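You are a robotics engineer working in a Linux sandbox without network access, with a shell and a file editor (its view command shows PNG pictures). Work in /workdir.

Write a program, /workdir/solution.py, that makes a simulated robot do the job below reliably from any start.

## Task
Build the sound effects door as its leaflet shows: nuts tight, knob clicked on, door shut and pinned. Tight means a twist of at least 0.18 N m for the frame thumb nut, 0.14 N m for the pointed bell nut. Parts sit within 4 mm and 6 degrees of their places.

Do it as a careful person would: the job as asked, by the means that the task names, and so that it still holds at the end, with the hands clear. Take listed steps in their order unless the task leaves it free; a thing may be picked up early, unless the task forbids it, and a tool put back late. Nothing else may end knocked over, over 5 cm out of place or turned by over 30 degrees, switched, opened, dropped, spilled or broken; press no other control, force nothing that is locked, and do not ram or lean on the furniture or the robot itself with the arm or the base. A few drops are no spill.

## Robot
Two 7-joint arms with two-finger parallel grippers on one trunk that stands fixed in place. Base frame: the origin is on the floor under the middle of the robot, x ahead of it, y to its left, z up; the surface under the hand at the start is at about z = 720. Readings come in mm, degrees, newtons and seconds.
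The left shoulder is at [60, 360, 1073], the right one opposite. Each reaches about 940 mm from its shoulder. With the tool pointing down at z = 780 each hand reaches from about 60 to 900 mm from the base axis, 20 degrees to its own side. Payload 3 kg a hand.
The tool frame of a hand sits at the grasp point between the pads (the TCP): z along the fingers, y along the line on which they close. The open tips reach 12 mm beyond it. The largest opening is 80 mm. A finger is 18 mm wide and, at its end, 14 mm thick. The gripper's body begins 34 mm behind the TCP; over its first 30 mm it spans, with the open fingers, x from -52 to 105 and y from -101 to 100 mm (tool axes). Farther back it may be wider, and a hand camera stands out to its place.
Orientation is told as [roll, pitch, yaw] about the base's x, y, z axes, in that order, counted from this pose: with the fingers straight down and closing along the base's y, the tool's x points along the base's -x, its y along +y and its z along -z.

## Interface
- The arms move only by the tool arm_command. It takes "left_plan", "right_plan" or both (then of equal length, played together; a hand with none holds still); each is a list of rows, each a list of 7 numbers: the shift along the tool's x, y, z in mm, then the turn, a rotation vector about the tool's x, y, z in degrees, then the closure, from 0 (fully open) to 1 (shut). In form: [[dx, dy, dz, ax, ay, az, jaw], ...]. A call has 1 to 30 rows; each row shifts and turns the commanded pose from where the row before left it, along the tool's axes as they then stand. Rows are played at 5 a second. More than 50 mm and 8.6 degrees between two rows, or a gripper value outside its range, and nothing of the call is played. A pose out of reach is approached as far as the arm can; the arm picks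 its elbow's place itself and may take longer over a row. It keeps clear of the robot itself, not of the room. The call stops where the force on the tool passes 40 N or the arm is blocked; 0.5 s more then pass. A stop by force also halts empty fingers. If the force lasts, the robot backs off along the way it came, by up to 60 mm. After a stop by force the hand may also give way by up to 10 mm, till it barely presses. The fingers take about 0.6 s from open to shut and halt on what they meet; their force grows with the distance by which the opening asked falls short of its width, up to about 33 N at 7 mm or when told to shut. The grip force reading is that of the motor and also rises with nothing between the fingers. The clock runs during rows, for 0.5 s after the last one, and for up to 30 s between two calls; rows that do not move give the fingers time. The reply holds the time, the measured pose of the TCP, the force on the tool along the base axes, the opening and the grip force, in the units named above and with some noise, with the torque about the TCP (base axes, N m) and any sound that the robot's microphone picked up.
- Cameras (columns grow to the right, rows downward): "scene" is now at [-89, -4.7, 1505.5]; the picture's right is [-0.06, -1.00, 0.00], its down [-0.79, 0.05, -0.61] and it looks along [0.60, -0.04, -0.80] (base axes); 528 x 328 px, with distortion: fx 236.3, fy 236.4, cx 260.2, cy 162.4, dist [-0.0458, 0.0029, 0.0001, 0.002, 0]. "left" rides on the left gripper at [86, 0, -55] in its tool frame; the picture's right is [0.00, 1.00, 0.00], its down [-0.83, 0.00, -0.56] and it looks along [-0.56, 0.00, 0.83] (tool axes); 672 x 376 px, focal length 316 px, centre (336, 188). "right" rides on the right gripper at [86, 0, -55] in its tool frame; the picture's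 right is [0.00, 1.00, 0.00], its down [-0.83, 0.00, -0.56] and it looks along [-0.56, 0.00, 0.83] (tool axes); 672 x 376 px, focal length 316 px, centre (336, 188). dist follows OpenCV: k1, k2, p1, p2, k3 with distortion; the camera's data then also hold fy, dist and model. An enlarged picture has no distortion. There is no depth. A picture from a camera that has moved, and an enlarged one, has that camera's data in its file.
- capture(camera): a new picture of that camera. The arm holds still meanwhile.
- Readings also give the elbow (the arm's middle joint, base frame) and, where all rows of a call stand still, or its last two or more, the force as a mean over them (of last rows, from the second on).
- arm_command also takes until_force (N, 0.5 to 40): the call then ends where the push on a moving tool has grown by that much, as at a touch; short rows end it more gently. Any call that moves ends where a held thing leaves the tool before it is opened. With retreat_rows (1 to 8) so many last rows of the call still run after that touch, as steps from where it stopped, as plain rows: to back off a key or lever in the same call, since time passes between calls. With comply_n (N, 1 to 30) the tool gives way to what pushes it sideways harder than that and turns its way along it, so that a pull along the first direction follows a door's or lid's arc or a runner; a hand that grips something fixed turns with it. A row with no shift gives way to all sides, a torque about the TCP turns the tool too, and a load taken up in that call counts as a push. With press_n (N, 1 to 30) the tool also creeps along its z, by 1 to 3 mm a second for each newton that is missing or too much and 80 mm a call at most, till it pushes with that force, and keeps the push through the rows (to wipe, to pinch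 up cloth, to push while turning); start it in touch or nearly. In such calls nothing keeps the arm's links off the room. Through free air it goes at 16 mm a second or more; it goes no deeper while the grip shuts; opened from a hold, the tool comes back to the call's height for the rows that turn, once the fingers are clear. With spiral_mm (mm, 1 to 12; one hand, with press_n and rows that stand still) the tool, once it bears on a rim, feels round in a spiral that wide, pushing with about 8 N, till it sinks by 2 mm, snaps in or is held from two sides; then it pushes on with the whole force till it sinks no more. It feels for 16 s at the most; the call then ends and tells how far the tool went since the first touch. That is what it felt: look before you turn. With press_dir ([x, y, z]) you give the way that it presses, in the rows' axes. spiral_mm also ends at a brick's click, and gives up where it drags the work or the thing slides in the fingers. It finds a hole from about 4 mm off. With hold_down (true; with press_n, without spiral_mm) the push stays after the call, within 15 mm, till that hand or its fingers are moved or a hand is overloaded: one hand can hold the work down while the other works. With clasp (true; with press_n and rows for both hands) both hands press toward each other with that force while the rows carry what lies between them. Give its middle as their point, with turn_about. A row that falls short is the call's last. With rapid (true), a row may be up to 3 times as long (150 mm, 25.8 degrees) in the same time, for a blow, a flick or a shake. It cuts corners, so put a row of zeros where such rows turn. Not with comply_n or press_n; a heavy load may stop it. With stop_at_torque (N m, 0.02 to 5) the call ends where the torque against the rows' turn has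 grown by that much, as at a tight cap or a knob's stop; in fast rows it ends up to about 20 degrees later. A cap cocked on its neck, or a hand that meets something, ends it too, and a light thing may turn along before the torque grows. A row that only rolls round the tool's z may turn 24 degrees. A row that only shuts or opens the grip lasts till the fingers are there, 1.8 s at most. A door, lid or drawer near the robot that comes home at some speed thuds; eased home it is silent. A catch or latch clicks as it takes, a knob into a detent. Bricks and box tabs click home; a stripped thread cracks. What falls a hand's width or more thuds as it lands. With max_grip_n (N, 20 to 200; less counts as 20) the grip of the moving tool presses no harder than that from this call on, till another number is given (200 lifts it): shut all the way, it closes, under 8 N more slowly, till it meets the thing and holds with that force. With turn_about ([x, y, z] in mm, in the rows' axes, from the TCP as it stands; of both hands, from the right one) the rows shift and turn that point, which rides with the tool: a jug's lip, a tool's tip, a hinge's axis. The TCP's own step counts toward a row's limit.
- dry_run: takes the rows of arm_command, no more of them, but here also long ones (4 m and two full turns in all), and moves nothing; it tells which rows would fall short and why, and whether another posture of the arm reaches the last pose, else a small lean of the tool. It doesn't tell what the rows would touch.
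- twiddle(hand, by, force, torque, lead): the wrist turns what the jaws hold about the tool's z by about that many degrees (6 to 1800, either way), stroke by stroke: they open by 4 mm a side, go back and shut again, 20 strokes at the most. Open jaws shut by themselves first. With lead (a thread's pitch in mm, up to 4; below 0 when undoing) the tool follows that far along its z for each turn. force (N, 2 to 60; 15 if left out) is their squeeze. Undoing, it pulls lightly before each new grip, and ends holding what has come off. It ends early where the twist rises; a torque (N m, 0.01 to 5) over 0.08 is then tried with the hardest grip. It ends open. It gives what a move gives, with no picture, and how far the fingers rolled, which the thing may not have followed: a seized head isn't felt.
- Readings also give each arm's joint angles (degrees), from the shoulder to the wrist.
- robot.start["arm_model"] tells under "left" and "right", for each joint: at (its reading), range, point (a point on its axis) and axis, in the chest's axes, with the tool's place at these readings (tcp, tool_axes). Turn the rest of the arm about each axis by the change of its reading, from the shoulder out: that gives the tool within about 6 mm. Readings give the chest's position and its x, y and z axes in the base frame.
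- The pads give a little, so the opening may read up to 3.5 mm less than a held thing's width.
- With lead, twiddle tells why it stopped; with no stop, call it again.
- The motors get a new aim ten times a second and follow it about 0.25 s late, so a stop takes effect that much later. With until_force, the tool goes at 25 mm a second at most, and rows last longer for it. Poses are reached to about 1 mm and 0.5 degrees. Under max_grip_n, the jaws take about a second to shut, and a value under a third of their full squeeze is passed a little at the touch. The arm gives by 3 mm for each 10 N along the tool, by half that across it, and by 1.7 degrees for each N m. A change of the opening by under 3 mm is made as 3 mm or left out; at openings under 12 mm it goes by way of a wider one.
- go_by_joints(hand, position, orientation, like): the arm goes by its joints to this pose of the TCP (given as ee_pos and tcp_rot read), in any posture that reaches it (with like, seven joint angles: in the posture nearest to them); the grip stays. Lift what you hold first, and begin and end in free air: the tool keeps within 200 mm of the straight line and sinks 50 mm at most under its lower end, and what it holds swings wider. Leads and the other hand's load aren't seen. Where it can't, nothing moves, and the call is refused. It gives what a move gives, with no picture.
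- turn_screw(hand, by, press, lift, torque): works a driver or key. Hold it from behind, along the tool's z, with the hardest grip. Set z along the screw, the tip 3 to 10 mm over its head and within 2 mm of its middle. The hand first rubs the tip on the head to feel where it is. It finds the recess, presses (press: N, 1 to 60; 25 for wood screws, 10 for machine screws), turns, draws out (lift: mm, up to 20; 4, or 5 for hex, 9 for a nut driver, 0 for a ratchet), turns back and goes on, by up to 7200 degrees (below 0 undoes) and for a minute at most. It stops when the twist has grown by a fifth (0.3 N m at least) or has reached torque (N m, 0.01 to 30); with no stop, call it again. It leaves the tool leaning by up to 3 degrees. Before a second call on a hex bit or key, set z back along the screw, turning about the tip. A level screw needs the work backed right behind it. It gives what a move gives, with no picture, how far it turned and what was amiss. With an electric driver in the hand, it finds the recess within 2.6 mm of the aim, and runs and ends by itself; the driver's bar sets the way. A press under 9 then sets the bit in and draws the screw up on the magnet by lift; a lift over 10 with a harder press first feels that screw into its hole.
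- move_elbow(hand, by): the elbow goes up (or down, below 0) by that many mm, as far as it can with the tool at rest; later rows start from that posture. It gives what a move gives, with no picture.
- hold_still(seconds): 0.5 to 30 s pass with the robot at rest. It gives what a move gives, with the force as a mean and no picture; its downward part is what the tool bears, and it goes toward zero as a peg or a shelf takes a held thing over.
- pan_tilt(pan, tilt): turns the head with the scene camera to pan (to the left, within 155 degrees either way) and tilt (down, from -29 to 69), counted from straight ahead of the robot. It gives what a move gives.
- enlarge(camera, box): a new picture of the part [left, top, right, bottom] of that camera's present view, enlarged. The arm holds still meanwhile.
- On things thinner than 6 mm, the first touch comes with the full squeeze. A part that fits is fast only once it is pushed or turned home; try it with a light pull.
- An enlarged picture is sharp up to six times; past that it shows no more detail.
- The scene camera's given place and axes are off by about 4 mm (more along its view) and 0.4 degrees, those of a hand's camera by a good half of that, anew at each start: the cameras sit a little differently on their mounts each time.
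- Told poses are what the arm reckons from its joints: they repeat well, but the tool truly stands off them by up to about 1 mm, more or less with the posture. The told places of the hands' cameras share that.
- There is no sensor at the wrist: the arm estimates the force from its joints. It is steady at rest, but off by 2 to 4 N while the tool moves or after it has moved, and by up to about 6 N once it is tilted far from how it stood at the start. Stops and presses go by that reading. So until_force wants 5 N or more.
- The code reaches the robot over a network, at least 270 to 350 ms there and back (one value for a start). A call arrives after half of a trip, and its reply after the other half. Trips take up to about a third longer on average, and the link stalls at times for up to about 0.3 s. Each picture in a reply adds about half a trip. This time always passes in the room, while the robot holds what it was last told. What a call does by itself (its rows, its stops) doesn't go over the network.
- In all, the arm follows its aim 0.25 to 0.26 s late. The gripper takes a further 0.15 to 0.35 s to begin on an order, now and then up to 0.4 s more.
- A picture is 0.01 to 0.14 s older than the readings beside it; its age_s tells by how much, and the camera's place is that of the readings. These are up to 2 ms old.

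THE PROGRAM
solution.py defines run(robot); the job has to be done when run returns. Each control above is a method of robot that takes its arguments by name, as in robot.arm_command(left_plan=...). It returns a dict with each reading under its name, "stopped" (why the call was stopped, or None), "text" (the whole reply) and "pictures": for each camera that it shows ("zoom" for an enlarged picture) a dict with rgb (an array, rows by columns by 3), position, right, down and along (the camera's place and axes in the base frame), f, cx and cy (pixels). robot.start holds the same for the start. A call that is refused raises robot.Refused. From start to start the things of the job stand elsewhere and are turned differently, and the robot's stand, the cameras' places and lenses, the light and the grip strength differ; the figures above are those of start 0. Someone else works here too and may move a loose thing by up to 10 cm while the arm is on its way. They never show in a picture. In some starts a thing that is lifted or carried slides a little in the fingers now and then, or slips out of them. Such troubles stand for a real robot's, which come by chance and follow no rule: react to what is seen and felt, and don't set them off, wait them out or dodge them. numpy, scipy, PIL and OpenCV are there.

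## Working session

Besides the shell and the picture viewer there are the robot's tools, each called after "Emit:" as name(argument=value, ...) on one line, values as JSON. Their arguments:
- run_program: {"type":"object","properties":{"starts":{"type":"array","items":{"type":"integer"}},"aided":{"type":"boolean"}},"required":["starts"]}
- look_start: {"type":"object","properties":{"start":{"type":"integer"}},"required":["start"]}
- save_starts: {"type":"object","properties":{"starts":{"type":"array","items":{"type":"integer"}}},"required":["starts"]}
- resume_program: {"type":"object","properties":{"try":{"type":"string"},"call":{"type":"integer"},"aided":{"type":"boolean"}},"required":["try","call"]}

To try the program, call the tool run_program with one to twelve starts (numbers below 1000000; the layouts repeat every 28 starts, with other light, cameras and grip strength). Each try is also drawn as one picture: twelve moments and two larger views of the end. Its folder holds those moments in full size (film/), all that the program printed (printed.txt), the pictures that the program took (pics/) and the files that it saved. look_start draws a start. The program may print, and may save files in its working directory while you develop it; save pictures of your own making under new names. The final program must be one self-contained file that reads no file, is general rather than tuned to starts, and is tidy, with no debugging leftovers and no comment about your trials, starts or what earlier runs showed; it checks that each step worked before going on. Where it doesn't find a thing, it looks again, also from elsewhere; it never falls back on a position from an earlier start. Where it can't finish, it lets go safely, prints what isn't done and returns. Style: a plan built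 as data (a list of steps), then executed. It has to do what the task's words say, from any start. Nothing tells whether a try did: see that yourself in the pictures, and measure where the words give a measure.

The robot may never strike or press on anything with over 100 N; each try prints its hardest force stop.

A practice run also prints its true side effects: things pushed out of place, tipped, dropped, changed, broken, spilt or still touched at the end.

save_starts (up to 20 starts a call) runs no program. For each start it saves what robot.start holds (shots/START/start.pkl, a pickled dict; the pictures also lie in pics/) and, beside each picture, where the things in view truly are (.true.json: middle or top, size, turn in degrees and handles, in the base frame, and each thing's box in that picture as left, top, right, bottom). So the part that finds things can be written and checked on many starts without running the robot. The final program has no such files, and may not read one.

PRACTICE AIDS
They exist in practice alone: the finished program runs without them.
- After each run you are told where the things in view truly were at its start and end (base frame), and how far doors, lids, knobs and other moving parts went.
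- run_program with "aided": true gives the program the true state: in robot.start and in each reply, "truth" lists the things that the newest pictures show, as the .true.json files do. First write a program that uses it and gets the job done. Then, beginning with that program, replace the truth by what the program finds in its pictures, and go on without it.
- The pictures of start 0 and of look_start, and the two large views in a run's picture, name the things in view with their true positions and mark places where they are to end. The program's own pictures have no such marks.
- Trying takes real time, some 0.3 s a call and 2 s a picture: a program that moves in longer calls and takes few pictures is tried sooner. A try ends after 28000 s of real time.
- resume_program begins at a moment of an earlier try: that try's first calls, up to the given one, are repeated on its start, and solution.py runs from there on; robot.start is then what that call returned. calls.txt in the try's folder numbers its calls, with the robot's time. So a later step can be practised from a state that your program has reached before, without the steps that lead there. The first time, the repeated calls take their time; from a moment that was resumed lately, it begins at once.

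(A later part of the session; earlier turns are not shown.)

```bash
cd /workdir && cat src/40_picture.py src/45_fit.py src/50_kinematics.py
```

```text
# ---------------------------------------------------------------- pictures


class Picture:
    """A picture without distortion, with the told pose of its camera."""

    def __init__(self, data, camera):
        self.camera, self.rgb = camera, data["rgb"]
        self.f, self.centre = data["f"], np.array([data["cx"], data["cy"]]) - 0.5
        axes = Rotation.from_matrix(np.array([data["right"], data["down"], data["along"]]).T)
        self.told = frame(axes.as_matrix(), data["position"])
        self.size = np.array(self.rgb.shape[1::-1])
        self._smooth = {}

    def pixels(self, local):
        return local[..., :2] / np.maximum(local[..., 2:], 1.0) * self.f + self.centre

    def shows(self, pixels, border=0):
        return np.all((pixels >= border) & (pixels <= self.size - 1 - border), axis=-1)

    def smooth(self, sigma):
        if sigma not in self._smooth:
            lifted = np.sqrt(self.rgb.astype(np.float32) + 12) * 22
            self._smooth[sigma] = cv2.GaussianBlur(lifted, (0, 0), sigma)
        return self._smooth[sigma]

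    def edges_near(self, pixels, normals, reach):
        """Offsets and strengths of the strongest colour steps along each normal."""
        step = max(0.5, reach / 16)
        image = self.smooth(0.7 if step < 1 else 1.4)
        offsets = np.arange(-reach - 2 * step, reach + 2.1 * step, step)
        tangents = normals[:, ::-1] * (1, -1)
        profile = 0
        for slide in (-1.5, 0, 1.5):
            at = (pixels + slide * tangents)[:, None] + offsets[None, :, None] * normals[:, None]
            profile = profile + cv2.remap(image, at.astype(np.float32), None, cv2.INTER_CUBIC,
                                          borderMode=cv2.BORDER_REPLICATE) / 3
        slope = np.linalg.norm(profile[:, 2:] - profile[:, :-2], axis=2) / (2 * min(step, 1.0))
        before, middle, after = slope[:, :-2], slope[:, 1:-1], slope[:, 2:]
        strength = np.where((middle >= before) & (middle > after), middle, 0)
        between = 0.5 * (after - before) / np.maximum(2 * middle - before - after, 1e-6)
        best = np.argsort(-strength, axis=1)[:, :4]
        found = offsets[2:-2] + step * np.clip(between, -0.5, 0.5)
        return np.take_along_axis(found, best, 1), np.take_along_axis(strength, best, 1)


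# ---------------------------------------------------------------- fitting shapes to pictures


class Unknown:
    """A pose to be refined, with the spread (mm, degrees, own axes) of its first guess."""

    def __init__(self, pose, spread):
        self.guess, self.pose = pose, pose
        self.stiffness = np.diag(1 / np.square(np.maximum(spread, 1e-3)))
        self.error = np.array(spread, float)


def chain_pose(chain):
    """The product of a list of poses and unknown poses."""
    pose = np.eye(4)
    for link in chain:
        pose = pose @ getattr(link, "pose", link)
    return pose


def chain_slopes(chain, points, directions):
    """How far each unknown's twist moves the points along the directions."""
    pose = np.eye(4)
    for link in chain:
        pose = pose @ getattr(link, "pose", link)
        if isinstance(link, Unknown):
            arm, along = apply(inv(pose), points), directions @ pose[:3, :3]
            yield link, np.c_[along, np.radians(np.cross(arm, along))]


class Match:
    """The visible edges of one shape in one picture, and the colour steps found near them."""

    def __init__(self, picture, eye_chain, shape, chain, solids, reach_mm):
        self.picture, self.eye_chain, self.chain = picture, eye_chain, chain
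        eye, pose = chain_pose(eye_chain), chain_pose(chain)
        points, tangents, weights = shape.contour(apply(inv(pose), eye[:3, 3]))
        local = apply(inv(eye) @ pose, points)
        keep = np.flatnonzero((local[:, 2] > 20) & picture.shows(picture.pixels(local), 5))
        self.mm = np.median(local[keep, 2]) / picture.f if len(keep) else 1.0
        stride = max(1, int(3 * self.mm / Shape.PITCH), len(keep) // 700)
        keep = keep[::stride]
        keep = keep[~hidden(apply(pose, points[keep]), eye[:3, 3], solids)]
        self.points, self.weights = points[keep], weights[keep]
        if len(keep):
            self.origins = picture.pixels(local[keep])
            ahead = picture.pixels(apply(inv(eye) @ pose, self.points + 0.1 * tangents[keep]))
            self.normals = unit(ahead - self.origins)[:, ::-1] * (1, -1)
            self.reach = float(np.clip(reach_mm / self.mm, 2.5, 48))
            self.offsets, strengths = picture.edges_near(self.origins, self.normals, self.reach)
            self.trust = strengths ** 2 / (strengths ** 2 + 25) * (strengths > 2.5)
            self.trust *= np.sqrt(strengths / np.maximum(strengths[:, :1], 1e-6))

    def misses(self):
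        """How far (pixels) each found step lies from where its edge is now expected."""
        local = apply(inv(chain_pose(self.eye_chain)) @ chain_pose(self.chain), self.points)
        moved = dot(self.picture.pixels(local) - self.origins, self.normals)
        return self.offsets - moved[:, None], local

    def equations(self, narrowing):
        misses, local = self.misses()
        width = max(self.reach * narrowing, 0.8, 0.12 / self.mm)
        fits = self.trust / (1 + (misses / width) ** 2) ** 2
        pick = np.argmax(fits, axis=1)[:, None]
        miss, weight = np.take_along_axis(misses, pick, 1)[:, 0], np.take_along_axis(fits, pick, 1)[:, 0]
        eye, pose = chain_pose(self.eye_chain), chain_pose(self.chain)
        per_mm = np.c_[self.normals, -dot(self.normals, local[:, :2]) / local[:, 2]] * self.picture.f / local[:, 2:]
        points, directions = apply(pose, self.points), per_mm @ eye[:3, :3].T
        slopes = [*chain_slopes(self.chain, points, directions),
                  *chain_slopes(self.eye_chain, points, -directions)]
        noise = 0.4 + 0.15 / self.mm
        return slopes, miss, weight * self.weights * min(1.0, 150 / len(miss)) / noise ** 2

    def agreement(self):
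        """The weight of the edges that were found where expected, and of all edges."""
        close = np.abs(self.misses()[0]) < max(1.0, 0.35 / self.mm)
        return self.weights @ np.any(close & (self.trust > 0.3), axis=1), self.weights.sum()


def fit(views, items, blockers=(), reaches=(5, 2.5, 1.2, 0.8)):
    """Refines all unknown poses so that the shapes' edges lie on the pictures' edges.

    views holds (picture, chain of its camera, solids that hide things in it alone, own items),
    items holds (shape, chain). Returns for each item the share of its edges that were found.
    """
    chains = [v[1] for v in views] + [c for v in views for _, c in v[3]] + [c for _, c in items]
    unknowns = list({id(u): u for chain in chains for u in chain if isinstance(u, Unknown)}.values())
    column = {id(u): slice(6 * i, 6 * i + 6) for i, u in enumerate(unknowns)}
    for reach in reaches:
        solids = list(blockers) + [s for shape, chain in items for s in shape.placed(chain_pose(chain))]
        matches = [(i, Match(picture, eye_chain, shape, chain, solids + extra, reach))
                   for picture, eye_chain, extra, own in views
                   for i, (shape, chain) in enumerate(list(items) + list(own))]
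        matches = [(i, match) for i, match in matches if len(match.points)]
        for narrowing in (0.8, 0.5, 0.35, 0.25, 0.2, 0.2):
            normal, pull = np.zeros((6 * len(unknowns),) * 2), np.zeros(6 * len(unknowns))
            for u in unknowns:
                normal[column[id(u)], column[id(u)]] = u.stiffness
                pull[column[id(u)]] = -u.stiffness @ twist(inv(u.guess) @ u.pose)
            for _, match in matches:
                slopes, miss, weight = match.equations(narrowing)
                rows = np.zeros((len(miss), len(pull)))
                for u, slope in slopes:
                    rows[:, column[id(u)]] += slope
                normal += rows.T @ (rows * weight[:, None])
                pull += rows.T @ (miss * weight)
            step = np.linalg.solve(normal, pull)
            for u in unknowns:
                u.pose = u.pose @ from_twist(step[column[id(u)]])
    errors = np.sqrt(np.diag(np.linalg.inv(normal)))
    for u in unknowns:
        u.error = errors[column[id(u)]]
    totals = [sum((np.array(m.agreement()) for j, m in matches if j == i), np.zeros(2)) for i in range(len(items))]
    return [found / max(expected, 10.0) for found, expected in totals]


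# ---------------------------------------------------------------- the arms' build

LINKS = [turn(X, tilt) @ shift(out, 0, up) for out, up, tilt in (
    (0, 0, 0), (0, 0, -90), (0, 316, 90), (82.5, 0, 90), (-82.5, 384, -90), (0, 0, 90), (88, 0, 90))]
FLANGE_TO_TOOL = shift(0, 0, 207) @ turn(Z, 180)
EASY_POSTURE = np.array([0.0, 0, 0, -110, 0, 130, 0])
PAD_MIDDLE = 3.5


def slab(low, high, at=np.eye(4)):
    return Shape().box(low, high, at=at, edges=False).solids[0]


def rod(a, b, radius):
    a, b = np.array(a, float), np.array(b, float)
    return shift((a + b) / 2) @ align(Z, b - a), np.array([radius, radius, np.linalg.norm(b - a) / 2]), True


ARM_SOLIDS = [
    (2, rod((0, 0, -316), (0, 0, 0), 65)),
    (3, rod((0, 0, -80), (0, 0, 80), 70)),
    (4, rod((0, 0, -384), (0, 0, -200), 60)),
    (4, slab((-52, -10, -230), (52, 128, 52))),
    (5, rod((0, 0, -48), (0, 0, 20), 50)),
    (5, slab((0, -48, -42), (88, 50, 42))),
]
PALM_SOLIDS = [
    slab((-21, -103, -100), (21, 103, -34)),
    slab((-32, -32, -102), (32, 32, -85)),
    slab((-53, -18, -82), (-28, 18, -44)),
    slab((-14, -16, -15), (14, 16, 15), shift(94, 0, -66) @ turn(Y, -34)),
    rod((30, 0, -92), (90, 0, -66), 8),
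    slab((-32, -92, -152), (32, 92, -100)),
    rod((0, 0, -292), (0, 0, -108), 46),
]


def finger_solids(opening):
    found = []
    for side in (np.eye(4), turn(Z, 180)):
        at = side @ shift(0, opening / 2, 0)
        found += [slab((-8.8, 0, -5.5), (8.8, 14.5, 12), at),
                  slab((-9.6, 8, -16), (9.6, 21, -5.5), at),
                  slab((-10.5, 10, -34), (10.5, 26, -16), at)]
    return found


class Kinematics:
    """One arm's joints. Angles are counted alike for both arms, whose readings mirror each other."""

    def __init__(self, side, start):
        model = start["arm_model"][side]
        mirror = 1 if side == "right" else -1
        self.signs, self.zeros = np.array([mirror, 1, mirror, -1, mirror, -1, mirror]), 180.0 * np.eye(7)[5]
        self.shoulder = np.add(start["chest position"], model["point"][0])
        self.low, self.high = np.sort(self.from_reading(np.array(model["range"]).T), axis=0)

    def from_reading(self, angles):
        return self.signs * np.asarray(angles) + self.zeros

    def to_reading(self, joints):
        return (joints - self.zeros) * self.signs

    def frames(self, joints):
        """The poses of the seven links and of the tool, for many postures at once."""
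        angles = np.radians(joints)
        spins = np.zeros(angles.shape + (4, 4)) + np.eye(4)
        spins[..., 0, 0] = spins[..., 1, 1] = np.cos(angles)
        spins[..., 1, 0], spins[..., 0, 1] = np.sin(angles), -np.sin(angles)
        poses = [shift(self.shoulder)]
        for i, link in enumerate(LINKS):
            poses.append(poses[-1] @ link @ spins[..., i, :, :])
        return np.stack(poses[1:] + [poses[-1] @ FLANGE_TO_TOOL], axis=-3)

    def tool(self, joints):
        return self.frames(joints)[..., 7, :, :]

    def solve(self, goals, joints, rounds=12, ease=0.0):
        """Postures near the given ones that reach the goals, and which of them do."""
        joints = np.array(joints, float)
        for done in range(rounds + 1):
            frames = self.frames(joints)
            tool, axes = frames[:, 7], frames[:, :7, :3, 2]
            spin = Rotation.from_matrix(goals[:, :3, :3] @ tool[:, :3, :3].transpose(0, 2, 1))
            miss = np.c_[(goals[:, :3, 3] - tool[:, :3, 3]) / 300, spin.as_rotvec()]
            if done == rounds:
                return joints, np.linalg.norm(miss, axis=1) < 0.003
            slopes = np.concatenate([np.cross(axes, tool[:, None, :3, 3] - frames[:, :7, :3, 3]) / 300, axes], axis=2)
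            inverse = slopes @ np.linalg.inv(slopes.transpose(0, 2, 1) @ slopes + 5e-4 * np.eye(6))
            wish = np.radians(self.relief(joints)) * ease * (done < rounds - 6)
            step = wish + (inverse @ (miss - dot(slopes.transpose(0, 2, 1), wish[:, None]))[..., None])[..., 0]
            step *= np.minimum(1, 0.4 / np.maximum(np.abs(step).max(axis=1, keepdims=True), 1e-9))
            joints = np.clip(joints + np.degrees(step), self.low + 2, self.high - 2)

    def relief(self, joints):
        """The change of each joint that would ease the posture."""
        pushed = np.maximum(self.low + 30 - joints, 0) - np.maximum(joints - self.high + 30, 0)
        return (EASY_POSTURE - joints) * np.array([0.2, 0.1, 0.6, 0, 0.25, 0, 0]) + pushed

    def strain(self, joints):
        """Near 0 for an easy posture; above 1 close to a joint's end or to full stretch."""
        room = np.minimum(joints - self.low, self.high - joints)
        room[..., 3] = np.minimum(room[..., 3], -joints[..., 3] - 27)
        cramped = (np.maximum(30 - room, 0) / 20) ** 3
        twisted = (joints - EASY_POSTURE) / np.array([200, 200, 100, 1e4, 220, 300, 500])
        return cramped.sum(axis=-1) + (twisted ** 2).sum(axis=-1)

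    def postures(self, goals):
        """For each goal a few postures that reach it, with their strains (infinite for a miss)."""
        spins = (-150, -50, 50, 150)
        seeds = np.tile(EASY_POSTURE, (len(goals), len(spins), 1))
        seeds[..., 0] = azimuth((goals[:, :3, 3] - 200 * goals[:, :3, 2] - self.shoulder).T)[:, None]
        seeds[..., 6] = np.clip(spins, self.low[6] + 10, self.high[6] - 10)
        joints, reached = self.solve(np.repeat(goals, len(spins), axis=0), seeds.reshape(-1, 7), 36, 0.5)
        strain = np.where(reached, self.strain(joints), np.inf)
        return joints.reshape(seeds.shape), strain.reshape(seeds.shape[:2])


class Room:
    """What an arm must keep clear of: the table and points on all things."""

    def __init__(self, points):
        self.points, self.tree = points, cKDTree(points)

    def clearance(self, solids, enough=30.0, table=True):
        """The least distance from solids, each given with many poses, for each of these poses."""
        least = np.full(len(solids[0][0]), float(enough))
        for poses, half, is_round in solids:
            if table:
                up = np.abs(poses[:, 2, :3])
                below = np.hypot(up[:, 0], up[:, 1]) * half[0] + up[:, 2] * half[2] if is_round else up @ half
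                least = np.minimum(least, poses[:, 2, 3] - below - TABLE_Z)
            span = np.linalg.norm(half[1:] if is_round else half)
            nearest = self.tree.query(poses[:, :3, 3], distance_upper_bound=span + enough)[0]
            for i in np.flatnonzero((nearest - span < least) & (least > -5)):
                near = self.points[self.tree.query_ball_point(poses[i, :3, 3], span + max(least[i], 0) + 1e-3)]
                local = (near - poses[i, :3, 3]) @ poses[i, :3, :3]
                least[i] = distance_to(local, half, is_round).min(initial=least[i])
        return least
```

```bash
cd /workdir && cat src/60_arm.py src/70_cell.py dev/harness.py dev/env.py dev/e5.py
```

```text
# ---------------------------------------------------------------- moving an arm


class Trouble(Exception):
    """A step did not go as it should."""


class Arm(Kinematics):
    """One arm with its gripper and its camera."""

    def __init__(self, cell, side):
        super().__init__(side, cell.robot.start)
        self.cell, self.side = cell, side
        self.jaw = 0.0
        self.load, self.grip = None, None
        self.lens = inv(self.pose) @ Picture(cell.robot.start["pictures"][side], side).told
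        self.mount = np.eye(4)

    def reading(self, name):
        return np.array(self.cell.readings[f"{self.side}_{name}"], float)

    @property
    def pose(self):
        angles = Rotation.from_euler("xyz", self.reading("tcp_rot"), degrees=True)
        return frame(angles.as_matrix(), self.reading("ee_pos")) @ TOOL_DOWN

    @property
    def joints(self):
        return self.from_reading(self.reading("joint angles"))

    @property
    def opening(self):
        return float(self.reading("grip_width"))

    @property
    def other(self):
        return next(arm for arm in self.cell.arms if arm is not self)

    def solids(self, joints, opening=None, load=None):
        """The solids of the arm and of a load (its shape and its pose in the tool), per posture."""
        frames = self.frames(np.atleast_2d(joints))
        carried = PALM_SOLIDS + finger_solids(self.opening if opening is None else opening)
        carried = carried + (load[0].placed(load[1]) if load else [])
        listed = [(7, solid) for solid in carried] + ARM_SOLIDS
        return [(frames[:, link] @ at, half, is_round) for link, (at, half, is_round) in listed]

    def own_solids(self, joints=None):
        """The solids of the arm and its load in one posture, the present one if none is given."""
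        found = self.solids(self.joints if joints is None else joints, load=self.carried())
        return [(poses[0], half, is_round) for poses, half, is_round in found]

    def carried(self):
        return (self.load.shape, self.grip) if self.load else None

    def play(self, poses, **options):
        """Leads the tool through the poses, one a row, and returns the last reply."""
        steps = [twist(inv(a) @ b) for a, b in zip([self.pose] + list(poses), poses)]
        rows = [[*map(float, step), self.jaw] for step in steps]
        for first in range(0, len(rows), 30):
            reply = self.cell.call("arm_command", **{f"{self.side}_plan": rows[first:first + 30]}, **options)
            if reply["stopped"]:
                break
        return reply

    def line(self, goal, stride=20.0, rest=0, **options):
        """Moves the tool straight to the goal, by about stride mm a row."""
        start = self.pose
        step = twist(inv(start) @ goal)
        rows = int(np.ceil(max(np.linalg.norm(step[:3]) / stride, np.linalg.norm(step[3:]) / 5, 1)))
        poses = [start @ from_twist(step * (i + 1) / rows) for i in range(rows)]
        return self.play(poses + [goal] * rest, **options)

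    def glide(self, goal, stride=20.0):
        """Moves straight through free air."""
        stopped = self.line(goal, stride)["stopped"]
        if stopped:
            raise Trouble(f"the {self.side} arm was stopped: {stopped}")

    def settle(self, goal, within=0.3):
        """Corrects the tool's pose until it is at the goal."""
        for _ in range(4):
            distance, angle = gap(self.pose, goal)
            if distance < within and angle < within / 2:
                break
            self.glide(goal)

    def set_opening(self, opening, **options):
        self.jaw = float(np.clip(1 - opening / 80, 0, 1))
        return self.play([self.pose] * 3, **options)

    def route(self, goal, room, margin):
        """Postures that lead from the present one to the goal without touching anything."""
        load, rng = self.carried(), np.random.default_rng(0)
        start = self.joints
        ends = room.clearance(self.solids([start, goal], load=load), margin)

        def free(a, b):
            way = np.linspace(a, b, int(np.abs(b - a).max() / 2) + 2)
            tools = self.tool(way)
            allowed = np.full(len(way), float(margin))
            for end, clear in zip(self.tool(np.array([start, goal])), ends):
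                away = np.linalg.norm(tools[:, :3, 3] - end[:3, 3], axis=1)
                allowed = np.minimum(allowed, clear - 1 + 0.15 * away)
            return all(np.all(room.clearance(self.solids(way[part], load=load), margin) >= allowed[part])
                       for part in (slice(2, None, 5), slice(None)))

        def raised(joints, height):
            pose = self.tool(joints)
            pose[2, 3] = max(pose[2, 3], height)
            return self.solve(pose[None], joints[None], 20)[0][0]

        ways = [[start, goal]]
        for height in (900, 980, 1060, 1140):
            up, over = raised(start, height), raised(goal, height)
            ways += [[start, up, goal], [start, over, goal], [start, up, over, goal]]
        for spread in np.linspace(5, 45, 60):
            via = np.clip((up + over) / 2 + rng.normal(0, spread, 7), self.low + 10, self.high - 10)
            ways.append([start, up, via, over, goal] if rng.random() < 0.5 else [start, via, goal])
        for way in ways:
            if all(free(a, b) for a, b in zip(way, way[1:])):
                return np.array(way)
        raise Trouble(f"the {self.side} arm finds no clear way")

    def travel(self, goal, margin=25.0):
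        """Takes the arm to a posture through free air, easing in and out."""
        way = self.route(goal, self.cell.room(self), margin)
        fine = np.vstack([np.linspace(a, b, 60) for a, b in zip(way, way[1:])])
        tools = self.tool(fine)
        steps = np.array([gap(a, b) for a, b in zip(tools, tools[1:])])
        cost = np.max([steps[:, 0] / 28, steps[:, 1] / 5.5, np.abs(np.diff(fine, axis=0)).max(axis=1) / 7], axis=0)
        along = np.r_[0, np.cumsum(cost)]
        share = np.linspace(0, 1, int(along[-1] * 1.05) + 3)[1:]
        marks = along[-1] * (share - 0.4 * np.sin(2 * np.pi * share) / (2 * np.pi))
        postures = np.array([np.interp(marks, along, joint) for joint in fine.T]).T
        stopped = self.play(list(self.tool(postures)))["stopped"]
        if stopped:
            raise Trouble(f"the {self.side} arm was stopped: {stopped}")

    def go_by_joints(self, goal):
        pose = self.tool(goal)
        angles = Rotation.from_matrix((pose @ TOOL_DOWN)[:3, :3]).as_euler("xyz", degrees=True)
        return self.cell.call("go_by_joints", hand=self.side, position=pose[:3, 3].tolist(),
                              orientation=angles.tolist(), like=self.to_reading(goal).tolist())

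    def capture(self):
        return Picture(self.cell.call("capture", camera=self.side)["pictures"][self.side], self.side)


# ---------------------------------------------------------------- the robot and its table


class Cell:
    def __init__(self, robot):
        self.robot, self.readings = robot, dict(robot.start)
        self.arms = [Arm(self, side) for side in ("left", "right")]
        self.things = {kind: Thing(kind, kind) for kind in SHAPES if kind != "thumb nut"}
        self.things.update({name: Thing(name, "thumb nut") for name in ("first nut", "second nut")})

    def call(self, control, **arguments):
        reply = getattr(self.robot, control)(**arguments)
        self.readings.update(reply)
        for arm in self.arms:
            if arm.load:
                arm.load.pose = arm.pose @ arm.grip
        return reply

    def room(self, arm, without=(), other_arm=True):
        held = [a.load for a in self.arms]
        points = [apply(thing.pose, thing.skin) for thing in self.things.values()
                  if thing.pose is not None and thing not in held and thing not in without]
        if other_arm:
            points.append(skin(arm.other.own_solids(), 16.0))
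        return Room(np.vstack(points))

    def enlarge(self, picture, pixel, times):
        half = picture.size / times / 2
        middle = np.clip(pixel + 0.5, half, picture.size - half)
        reply = self.call("enlarge", camera=picture.camera, box=np.r_[middle - half, middle + half].tolist())
        return Picture(reply["pictures"]["zoom"], picture.camera)


# ======== development harness
import pickle, time, zlib, base64
np.set_printoptions(precision=2,suppress=True,linewidth=170)
class Logged:
    def __init__(s,robot): s._r=robot; s.start=robot.start; s.Refused=robot.Refused; s.log=[('start',{},robot.start)]
    def __getattr__(s,n):
        def f(**kw):
            try: r=getattr(s._r,n)(**kw)
            except s._r.Refused as e:
                s.log.append((n,kw,{'refused':str(e)})); raise
            s.log.append((n,kw,r)); return r
        return f
    def save(s): pickle.dump(s.log,open('log.pkl','wb'))
TRUE={'door plinth':'plinth','hinge post':'hinge post','latch post':'latch post','small door':'door','lintel':'lintel','bell dome':'dome','locking pin':'pin','china door knob':'knob','frame thumb nut':'nut','pointed bell nut':'bell nut','slotted door rest':'door rest','door leaflet':'leaflet','pin block':'pin block'}
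def true_poses(things):
    out={}
    for t in things:
        n=TRUE.get(t['name'])
        if n is None: continue
        x,y,z=t['centre']; T=shift(x,y,720)@turn(Z,t['yaw'])
        if n=='nut': n='second nut' if 'first nut' in out else 'first nut'
        if n=='plinth': T=T@shift(0,0,40)
        if n in('hinge post','latch post'): T=T@shift(4.5*(n=='latch post'),0,14)@turn(X,-90)@shift(0,0,-81.5)
        if n=='door': T=T@shift(-2.2,11,8)
        if n=='pin': T=T@shift(0,0,7)@turn(X,-90)@shift(0,0,-21)
        out[n]=T
    return out
import sys,glob,pickle,time; sys.path.append('/workdir')
for _f in sorted(glob.glob('/workdir/src/*.py')): exec(compile(open(_f).read(),_f,'exec'))
np.set_printoptions(precision=2,suppress=True,linewidth=170)
from pk import sheet
_s=open('/workdir/dev/dims.py').read(); exec(_s[_s.index('def overlay'):])
def start(n): return pickle.load(open(f'/workdir/shots/{n}/start.pkl','rb'))
exec(open('/workdir/dev/harness.py').read())
def repic(d):
    p=Picture.__new__(Picture); p.__dict__.update(d); p._smooth={}; return p
def shot_things(s):
    import truthtab; return truthtab.things(s)
def aim(arm,target,az,el,dist,roll=0):
    al=heading(az)*np.cos(np.radians(el))-Z*np.sin(np.radians(el)); rt=heading(az+90)
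    return frame(np.array([rt,np.cross(al,rt),al]).T,np.array(target)-dist*al)@turn(Z,roll)@inv(arm.lens)
def run(robot):
    robot=Logged(robot); c=Cell(robot); L,R=c.arms; out={}
    for n,T in true_poses(robot.start['truth']).items(): c.things[n].pose=T
    def go(arm,goals,label):
        J,S=arm.postures(np.array(goals)); J=J.reshape(-1,7); S=S.ravel(); ok=np.flatnonzero(S<3)
        if len(ok): ok=ok[c.room(arm).clearance(arm.solids(J[ok]))>12]
        if not len(ok): print(label,'none'); return False
        q=J[ok[np.argmin(S[ok]+np.abs(J[ok]-arm.joints).max(1)/300)]]; t=time.process_time()
        try: arm.travel(q)
        except Trouble as e: print(label,e); return False
        d=arm.joints-q; g0=gap(arm.pose,arm.tool(q)); m=''
        if np.abs(d).max()>15:
            t0=c.readings['clock']; r=arm.go_by_joints(q); m=f'byjoints {r["clock"]-t0:.1f}s {np.abs(arm.joints-q).max():.1f}'
        arm.settle(arm.tool(q))
        print(label,q.round(),'dev',d.round(),np.array(g0),np.array(gap(arm.pose,arm.tool(q))),m,'cpu %.1f'%(time.process_time()-t))
        return True
    def shot(arm,label,name,p,az,el,dist,zs):
        T=c.things[name].pose; P=apply(T,p)
        if not go(arm,[aim(arm,P,az,el,dist,r) for r in(0,90,180,270)],label): return
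        pic=arm.capture(); out[label]=dict(rgb=pic.rgb,pic=pic.__dict__,tool=arm.pose,q=arm.joints)
        for i,(p,k) in enumerate(zs):
            z=c.enlarge(pic,pic.pixels(apply(inv(pic.told),apply(T,p) if len(p)==3 else apply(arm.pose,p[:3]))),k); out[f'{label}_z{i}']=dict(rgb=z.rgb,pic=z.__dict__,tool=arm.pose,q=arm.joints)
    fingers=[((0,46,3,0),4),((0,-46,3,0),4)]
    park=lambda a:go(a,[shift(330,(1 if a is L else -1)*520,1100)@TOOL_DOWN],'park')
    try:
        park(R)
        for arm in (L,R):
            for i,(az,el) in enumerate([(0,56),(90,56),(180,56),(270,56),(45,80),(-50,35),(130,85),(60,35)]):
                shot(arm,f'{arm.side}pl{i}','plinth',(0,0,0),az,el,250,fingers if i<2 else [])
            if arm is L:
                shot(L,'nut_lo','first nut',(0,0,8),-45,15,230,[((0,0,8),6)])
                shot(L,'bnut_lo','bell nut',(0,0,11),-30,15,230,[((0,0,11),6)])
                shot(L,'dome_lo','dome',(0,0,9),-20,25,280,[((0,0,9),6)])
                shot(L,'hp_lo','hinge post',(0,-10,80),-131,25,230,[((0,-20,30),5),((0,-20,125),5)])
                shot(L,'leaf','leaflet',(0,0,130),-60,35,520,[])
                shot(L,'door_l','door',(0,0,80),-90,25,300,[((-60,-10,30),5),((-60,-10,120),5),((50,-10,80),4)])
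            else:
                shot(R,'knob_lo','knob',(0,0,13),45,25,230,[((0,0,13),6)])
                shot(R,'pin_hi','pin',(0,0,21),30,70,230,[((0,0,21),6)])
                shot(R,'door_r','door',(0,0,80),25,15,270,[((30,-10,60),5),((60,-10,100),5),((0,0,5),4)])
                shot(R,'door_b','door',(0,0,80),90,35,300,[((0,0,20),3)])
                shot(R,'lp_in','latch post',(0,0,80),-100,40,230,[((-14,0,0),4),((-14,0,165),4)])
                shot(R,'li_lo','lintel',(0,0,20),-100,30,230,[((0,0,30),5)])
            park(arm)
    finally:
        pickle.dump(out,open('survey.pkl','wb'))
```

```bash
cd /workdir && cat /tmp/m5.py; echo ------; cat dev/model0.py; echo -----; sed -n 1,200p dev/dims.py | tail -45; cat pk.py; cat truthtab.py
```

```text
exec(open('/workdir/dev/env.py').read()); exec(open('/workdir/dev/model0.py').read())
T=true_poses(shot_things(0))
D=pickle.load(open('/workdir/runs/007_start0/survey.pkl','rb')); D0=pickle.load(open('/workdir/runs/005_start0/survey0.pkl','rb'))
flat=(2,2,.05,.02,.02,1); ly=(2,.05,2,.02,1,.02); rnd=(2,2,.05,.02,.02,.01)
B={'plinth':(plinth,flat),'hinge post':(hinge,ly),'latch post':(latch,ly),'lintel':(lintel,flat),'door':(door,(3,3,.05,1,.02,1)),'door rest':(rest,flat),'first nut':(nut,rnd),'second nut':(nut,rnd),'bell nut':(bnut,rnd),'dome':(dome,rnd),'knob':(knob,rnd),'pin':(pin,(2,.3,2,2,2,.01)),'pin block':(block,flat)}
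U={n:Unknown(T[n],B[n][1]) for n in B}
LENS=frame(np.array([[0,1,0],[-np.cos(np.radians(34.1)),0,-np.sin(np.radians(34.1))],[-np.sin(np.radians(34.1)),0,np.cos(np.radians(34.1))]]).T,(85.63,0,-54.55))
print(twist(LENS))
mount={h:Unknown(np.eye(4),(3,3,3,.3,.3,.3)) for h in('left','right')}
base={h:Unknown(np.eye(4),(1,1,1,.001,.001,.001)) for h in('left','right')}
views={};wob={}
pics={k:repic(d['pic']) for k,d in D.items()}; pics.update({k:Picture(p,'right' if k[:2] in('lp','li') else 'left') for k,p in D0.items() if k not in('nut','nut_z0')})
for k,P in pics.items():
    st=k.split('_z')[0]; h=P.camera
    wob.setdefault(st,Unknown(np.eye(4),(.4,.4,.4,.03,.03,.03)))
    tool=[base[h],P.told@inv(LENS),wob[st]]
    views[k]=(P,tool+[LENS,mount[h]],[(P.told@inv(LENS)@a,b+4,c) for a,b,c in finger_solids(80)] if not(k[-3:] in('_z0','_z1') and k[-6:-4]=='pl') else [],[(fingers,tool)] if k[-3:] in('_z0','_z1') and k[-6:-4]=='pl' else [])
its=lambda:[(B[n][0](DIM),[U[n]]) for n in U]
print(np.array(fit([v[:3]+([],) for k,v in views.items() if '_z' not in k],its(),reaches=(8,5,3,2))))
vs=[v if not v[3] else v for v in views.values()]
DIM=fit_dims(vs,[(B[n][0],[U[n]]) for n in U],DIM,fixed=('px','py','dh','lx','rb'),reaches=(3,3,2,1.5,1,.7))
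print(np.array(fit([v[:3]+([(f(DIM),c) for f,c in v[3]],) for v in vs],its(),reaches=(.7,))))
for h in mount: print(h,twist(mount[h].pose),mount[h].error,twist(base[h].pose))
for k in wob: print(f'{k:9}',views[k][0].told[:3,:3]@inv(LENS)[:3,:3]@twist(wob[k].pose)[:3],twist(wob[k].pose)[3:])
for n in U: print(n,twist(inv(T[n])@U[n].pose))
pickle.dump(DIM,open('/tmp/fit2.pkl','wb'))
ks=['leftpl0_z0','rightpl1_z1','knob_z0','bnut_z0','lp_in_z1','pin_hi_z0']
sheet({k:overlay(views[k][0],views[k][1],its()+[(f(DIM),c) for f,c in views[k][3]]) for k in ks},ks)
------
DIM=dict(px=115.,py=62.5,sx=68.5,sy=10.5,sw=10.3,matx=45.,mat0=-52.,mat1=-22.,
 tw=10.,tl=32.,bw=14.,bl=165.,stud=195.,sr=3.,rb=1.0,
 hp0=6.5,hp1=22.5,hpx0=-7.,hpx1=13.,hpt=1.,hx=6.,hy=-22.,hbw=5.5,hb0=16.5,hb1=23.5,hby=-27.5,pr=2.5,p0=44.,hd=95.,p1=133.,
 lp0=75.,lp1=97.,lpx0=-12.,lpx1=8.,ex=-4.,ey=-28.,er=8.,eh=4.5,e0=89.,e1=98.,stx=-23.,sty=5.,st0=2.5,st1=162.5,
 lx=98.,lw=14.,lh=16.,lhr=3.8,plr=7.,plh=38.,lst=53.,
 dw=53.5,dh=157.,dt=5.,kx=-63.,ky=-13.,kr=6.5,kh=4.,k0=20.,k1=31.,dex=66.,dey=-19.,der=8.,deh=4.8,de0=95.,de1=102.,rx=31.,rz=59.,rr=11.,rt=2.,spl=-19.,spr=3.,
 s0=20.,s1=31.,sxe=-19.5,hs0=93.,hs1=105.,hsx=27.)
def plinth(d):
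    s=Shape().box((-d['px'],-d['py'],-38),(d['px'],d['py'],0),1.0)
    for x in(-d['sx'],d['sx']): s.outline((x-d['sw'],d['sy']-d['sw'],0),(x+d['sw'],d['sy']+d['sw'],0))
    s.outline((-d['matx'],d['mat0'],0.5),(d['matx'],d['mat1'],0.5))
    return s
def post(d):
    s=Shape().box((-d['bw'],-d['bw'],0),(d['bw'],d['bw'],d['bl']),d['rb']).box((-d['tw'],-d['tw'],-d['tl']),(d['tw'],d['tw'],1),d['rb'])
    return s.lathe([(d['sr'],d['bl']),(d['sr'],d['stud']-1.5),(d['sr']-1.2,d['stud'])])
def hinge(d):
    s=post(d)
    for dz,top in((0,d['p0']),(d['hd'],d['p1'])):
        s.box((d['hpx0'],-14-d['hpt'],d['hp0']+dz),(d['hpx1'],-14,d['hp1']+dz))
        s.box((d['hx']-d['hbw'],d['hby'],d['hb0']+dz),(d['hx']+d['hbw'],-14,d['hb1']+dz),0.5)
        s.lathe([(d['pr'],d['hb1']+dz),(d['pr'],top-2),(d['pr']-1.2,top)],shift(d['hx'],d['hy'],0))
    return s
def latch(d):
    s=post(d).box((d['stx'],d['sty'],d['st0']),(-13,14,d['st1']),0.5).box((d['lpx0'],-15,d['lp0']),(d['lpx1'],-14,d['lp1']))
    at=shift(d['ex'],d['ey'],0)
    return s.lathe([(d['er'],d['e0']),(d['er'],d['e1'])],at).ring(d['eh'],d['e1'],at=at).ring(d['eh'],d['e0'],(0,-1),(0,-1),at)
def lintel(d):
    s=Shape().box((-d['lx'],-d['lw'],0),(d['lx'],d['lw'],d['lh']))
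    for x in(-d['sx'],d['sx']): s.ring(d['lhr'],d['lh'],at=shift(x,0,0))
    return s.lathe([(d['plr'],d['lh']),(d['plr'],d['plh']-1),(d['plr']-1,d['plh'])]).lathe([(3,d['plh']),(3,d['lst']-1.5),(2,d['lst'])]).ring(2,d['lst'])
def door(d):
    s=Shape().box((-d['dw'],-d['dt'],0),(d['dw'],d['dt'],d['dh']),0.7)
    at=shift(d['kx'],d['ky'],0)
    for dz in(0,d['hd']):
        s.lathe([(d['kr'],d['k0']+dz),(d['kr'],d['k1']+dz)],at).ring(d['kh'],d['k1']+dz,at=at)
        s.box((-50,-6.5,d['s0']+dz),(d['sxe'],-5,d['s1']+dz))
    at=shift(d['dex'],d['dey'],0)
    s.lathe([(d['der'],d['de0']),(d['der'],d['de1'])],at).ring(d['deh'],d['de1'],at=at)
    s.box((d['hsx'],-6.5,d['hs0']),(52,-5,d['hs1']))
    at=shift(d['rx'],0,d['rz'])@turn(X,90)
    s.lathe([(d['rr'],5),(d['rr'],5+d['rt'])],at).lathe([(d['spr'],7),(d['spr'],-d['spl']-1),(d['spr']-1,-d['spl'])],at)
    return s
DIM.update(pickle.load(open('/tmp/fit1.pkl','rb')))
DIM.update(sty=0.,sty1=8.,pl0=-38.,ry=7.,ry1=17.,rh=24.,rb0=8.,pt=7.3,
 nb=9.,nz=3.,nr=12.7,nh=15.,nhr=3.2, br=11.,bz=14.,br1=8.5,bz1=19.,br2=4.,bz2=22.3, mr=25.,mz=8.,mr1=21.5,mz1=12.5,mr2=17.,mz2=16.,mr3=12.,mz3=18.,mh=3.5,
 qs=7.5,qz=12.,qr0=10.,qz1=15.,qr=13.5,qz2=23.,qr2=12.,qz3=26.,qr3=9.,qz4=27., ir=3.,ir0=1.8,iz=26.,ih=7.,iz1=40.,ir1=5.5,iz2=42.,bs=3.5,
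 f1=-5.5,f2=-5.5,f3=9.5,f3b=9.5,f4=14.5,f4b=14.5,f5=12.,f6=14.5,f6b=26.,f7=7.7,f7b=19.)
def latch(d):
    s=post(d).box((d['stx'],d['sty'],d['st0']),(-13,d['sty1'],d['st1']),0.7).box((d['lpx0'],-15,d['lp0']),(d['lpx1'],-14,d['lp1']))
    at=shift(d['ex'],d['ey'],0)
    return s.lathe([(d['er'],d['e0']),(d['er'],d['e1'])],at).ring(d['eh'],d['e1'],at=at).ring(d['eh'],d['e0'],(0,-1),(0,-1),at)
def door(d):
    s=Shape().box((-d['dw'],-d['dt'],0),(d['dw'],d['dt'],d['dh']),0.7)
    at=shift(d['kx'],d['ky'],0)
    for dz in(0,d['hd']):
        s.lathe([(d['kr'],d['k0']+dz),(d['kr'],d['k1']+dz)],at).ring(d['kh'],d['k1']+dz,at=at)
        s.box((-50,-d['pt'],d['s0']+dz),(d['sxe'],-5,d['s1']+dz))
    at=shift(d['dex'],d['dey'],0)
    s.lathe([(d['der'],d['de0']),(d['der'],d['de1'])],at).ring(d['deh'],d['de1'],at=at)
    s.box((d['hsx'],-d['pt'],d['hs0']),(52,-5,d['hs1']))
    at=shift(d['rx'],0,d['rz'])@turn(X,90)
    s.lathe([(d['rr'],5),(d['rr'],5+d['rt'])],at).lathe([(d['spr'],7),(d['spr'],-d['spl']-1),(d['spr']-1,-d['spl'])],at)
    return s
def rest(d): return Shape().box((-40,-30,0),(40,30,d['rb0']),.7).box((-40,-d['ry1'],7),(40,-d['ry'],d['rh']),.7).box((-40,d['ry'],7),(40,d['ry1'],d['rh']),.7)
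def nut(d): return Shape().lathe([(d['nb'],0),(d['nb'],d['nz'])]).lathe([(d['nr'],d['nz']),(d['nr'],d['nh'])]).ring(d['nhr'],d['nh'])
def bnut(d): return Shape().lathe([(d['br'],0),(d['br'],d['bz']),(d['br1'],d['bz1']),(d['br2'],d['bz2']),(.5,23)])
def dome(d): return Shape().lathe([(d['mr'],0),(d['mr'],d['mz']),(d['mr1'],d['mz1']),(d['mr2'],d['mz2']),(d['mr3'],d['mz3'])]).ring(d['mr3'],d['mz3']).ring(d['mh'],d['mz3'])
def knob(d): return Shape().lathe([(d['qs'],0),(d['qs'],d['qz'])]).lathe([(d['qr0'],d['qz']),(d['qr'],d['qz1']),(d['qr'],d['qz2']),(d['qr2'],d['qz3']),(d['qr3'],d['qz4'])])
def pin(d): return Shape().lathe([(d['ir0'],0),(d['ir'],4),(d['ir'],d['iz'])]).lathe([(d['ih'],d['iz']),(d['ih'],d['iz1']),(d['ir1'],d['iz2'])])
def block(d): return Shape().box((-18,-18,0),(18,18,30),1.).outline((-d['bs'],-d['bs'],30),(d['bs'],d['bs'],30))
def fingers(d):
    s=Shape(); n=unit([1,0,-1.])
    for m in(1,-1):
        P=lambda x,y,z:np.array([x,m*(40+y),z])
        for a,b in [((-8.75,1.5,d['f1']),(-8.75,7,d['f1'])),((8.75,1.5,d['f2']),(8.75,8,d['f2'])),((8.75,d['f3'],-5),(8.75,d['f3b'],9)),((8.75,d['f4'],-5),(8.75,d['f4b'],9)),
                    ((6.5,2,d['f5']),(6.5,13,d['f5'])),((8.75,d['f6'],-6),(10.5,d['f6b'],-21)),((-8.75,d['f7'],-6),(-10.5,d['f7b'],-21))]:
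            s.line(P(*a),P(*b),n,n)
    return s
-----
        j=cKDTree(np.c_[p1,np.abs(t1)*5]).query(np.c_[match.points,np.abs(t0[i0])*5])[1]
        dp=p1[j]-match.points; dp-=dot(dp,t1[j])[:,None]*t1[j]; dp[np.linalg.norm(dp,axis=1)>0.11]=0
        px=match.picture.pixels(apply(inv(eye)@pose,match.points+dp))
        out[n]=dot(px-match.picture.pixels(apply(inv(eye)@pose,match.points)),match.normals)/0.05
    return out
class Rec(dict):
    def __init__(s,d): dict.__init__(s,d); s.used=set()
    def __getitem__(s,k): s.used.add(k); return dict.__getitem__(s,k)
def cached(build):
    c={}
    def f(d):
        k=tuple(d.values())
        if k not in c: c[k]=build(d)
        return c[k]
    return f
def fit_dims(views,things,d,fixed,reaches=(2,1.5,1,.7,.6),sig=2.0):
    """things: (builder, chain); views: (picture, eye chain, solids, own things)"""
    names=[n for n in d if n not in fixed]; d0=dict(d)
    chains=[v[1] for v in views]+[c for _,c in things]+[c for v in views for _,c in v[3]]
    un=list({id(u):u for c in chains for u in c if isinstance(u,Unknown)}.values())
    col={id(u):slice(6*i,6*i+6) for i,u in enumerate(un)}; n0=6*len(un); N=n0+len(names)
    for reach in reaches:
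        cb={};used={}
        for b,_ in list(things)+[t for v in views for t in v[3]]:
            if b not in cb: r=Rec(d); b(r); used[b]=[n for n in names if n in r.used]; cb[b]=cached(b)
        solids=[s for b,c in things for s in cb[b](d).placed(chain_pose(c))]
        M=[(b,Match(P,ec,cb[b](d),c,solids+ex,reach)) for P,ec,ex,own in views for b,c in list(things)+list(own)]
        M=[(m,dim_slopes(m,cb[b],d,used[b])) for b,m in M if len(m.points)>5]
        for narrowing in (.8,.5,.35,.25,.2,.2):
            A=np.zeros((N,N));g=np.zeros(N)
            for u in un: A[col[id(u)],col[id(u)]]=u.stiffness; g[col[id(u)]]=-u.stiffness@twist(inv(u.guess)@u.pose)
            for i,n in enumerate(names): A[n0+i,n0+i]=1/sig**2; g[n0+i]=-(d[n]-d0[n])/sig**2
            for m,ds in M:
                sl,miss,w=m.equations(narrowing); R=np.zeros((len(miss),N))
                for u,s in sl: R[:,col[id(u)]]+=s
                for n,s in ds.items(): R[:,n0+names.index(n)]=s
                A+=R.T@(R*w[:,None]); g+=R.T@(miss*w)
            st=np.linalg.solve(A,g)
            for u in un: u.pose=u.pose@from_twist(st[col[id(u)]])
            for i,n in enumerate(names): d[n]+=st[n0+i]
            for m,ds in M:
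                m.offsets=m.offsets-sum((s*st[n0+names.index(n)] for n,s in ds.items()),np.zeros(len(m.points)))[:,None]
    e=np.sqrt(np.diag(np.linalg.inv(A)))[n0:]
    print('  '.join(f'{n}={d[n]:.2f}'+(f'(±{s:.1f})' if s>.15 else '') for n,s in zip(names,e)))
    return d
import sys,pickle,cv2,numpy as np
def sheet(D,keys,out='v/a.png',cols=2,flip=True,scale=1):
    I=[]
    for k in keys:
        im=D[k]['rgb'][:,:,::-1]
        if flip: im=im[::-1,::-1]
        im=im.copy()
        if scale!=1: im=cv2.resize(im,None,fx=scale,fy=scale,interpolation=cv2.INTER_CUBIC if scale>1 else cv2.INTER_AREA)
        cv2.putText(im,str(k),(3,14),0,.5,(0,0,255),1); I.append(im)
    H=max(i.shape[0] for i in I);W=max(i.shape[1] for i in I)
    I=[cv2.copyMakeBorder(i,0,H-i.shape[0],0,W-i.shape[1],0) for i in I]
    while len(I)%cols: I.append(I[0]*0)
    cv2.imwrite(out,np.vstack([np.hstack(I[i:i+cols]) for i in range(0,len(I),cols)]))
if __name__=='__main__':
    D=pickle.load(open(sys.argv[1],'rb'))
    sheet(D,[k for k in D if any(k.startswith(p) for p in sys.argv[3:])],sys.argv[2])
import json,glob
import numpy as np
def things(s):
    T={}
    for c in ['scene','left','right']:
        for t in json.load(open(f'/workdir/shots/{s}/pics/000_{c}.true.json'))['things']:
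            T[(t['name'],tuple(t['centre']))]=t
    return list(T.values())
if __name__=='__main__':
  names=['door plinth','hinge post','latch post','lintel','small door','slotted door rest','door leaflet','pin block']
  print('   '+' '.join(f'{n[:17]:>17}' for n in names))
  for s in range(28):
    T=things(s)
    row=[]
    for n in names:
        t=[t for t in T if t['name']==n]
        row.append('%5d,%5d,%5d'%(t[0]['centre'][0],t[0]['centre'][1],t[0]['yaw']) if t else ' '*17)
    print('%2d'%s,' '.join(row))
  names=['bell dome','china door knob','frame thumb nut','pointed bell nut','locking pin']
  for s in range(28):
    T=things(s)
    row=[]
    for n in names:
        for t in [t for t in T if t['name']==n]:
          row.append('%s %4d,%4d,%3d t%d'%(n[:5],*t['centre'],t['tilt']))
    print('%2d'%s,' | '.join(row))
  import collections
  print(collections.Counter((t['name'],tuple(t['size']),t['tilt'],tuple(t['foot_top_z'])) for s in range(28) for t in things(s)))
```

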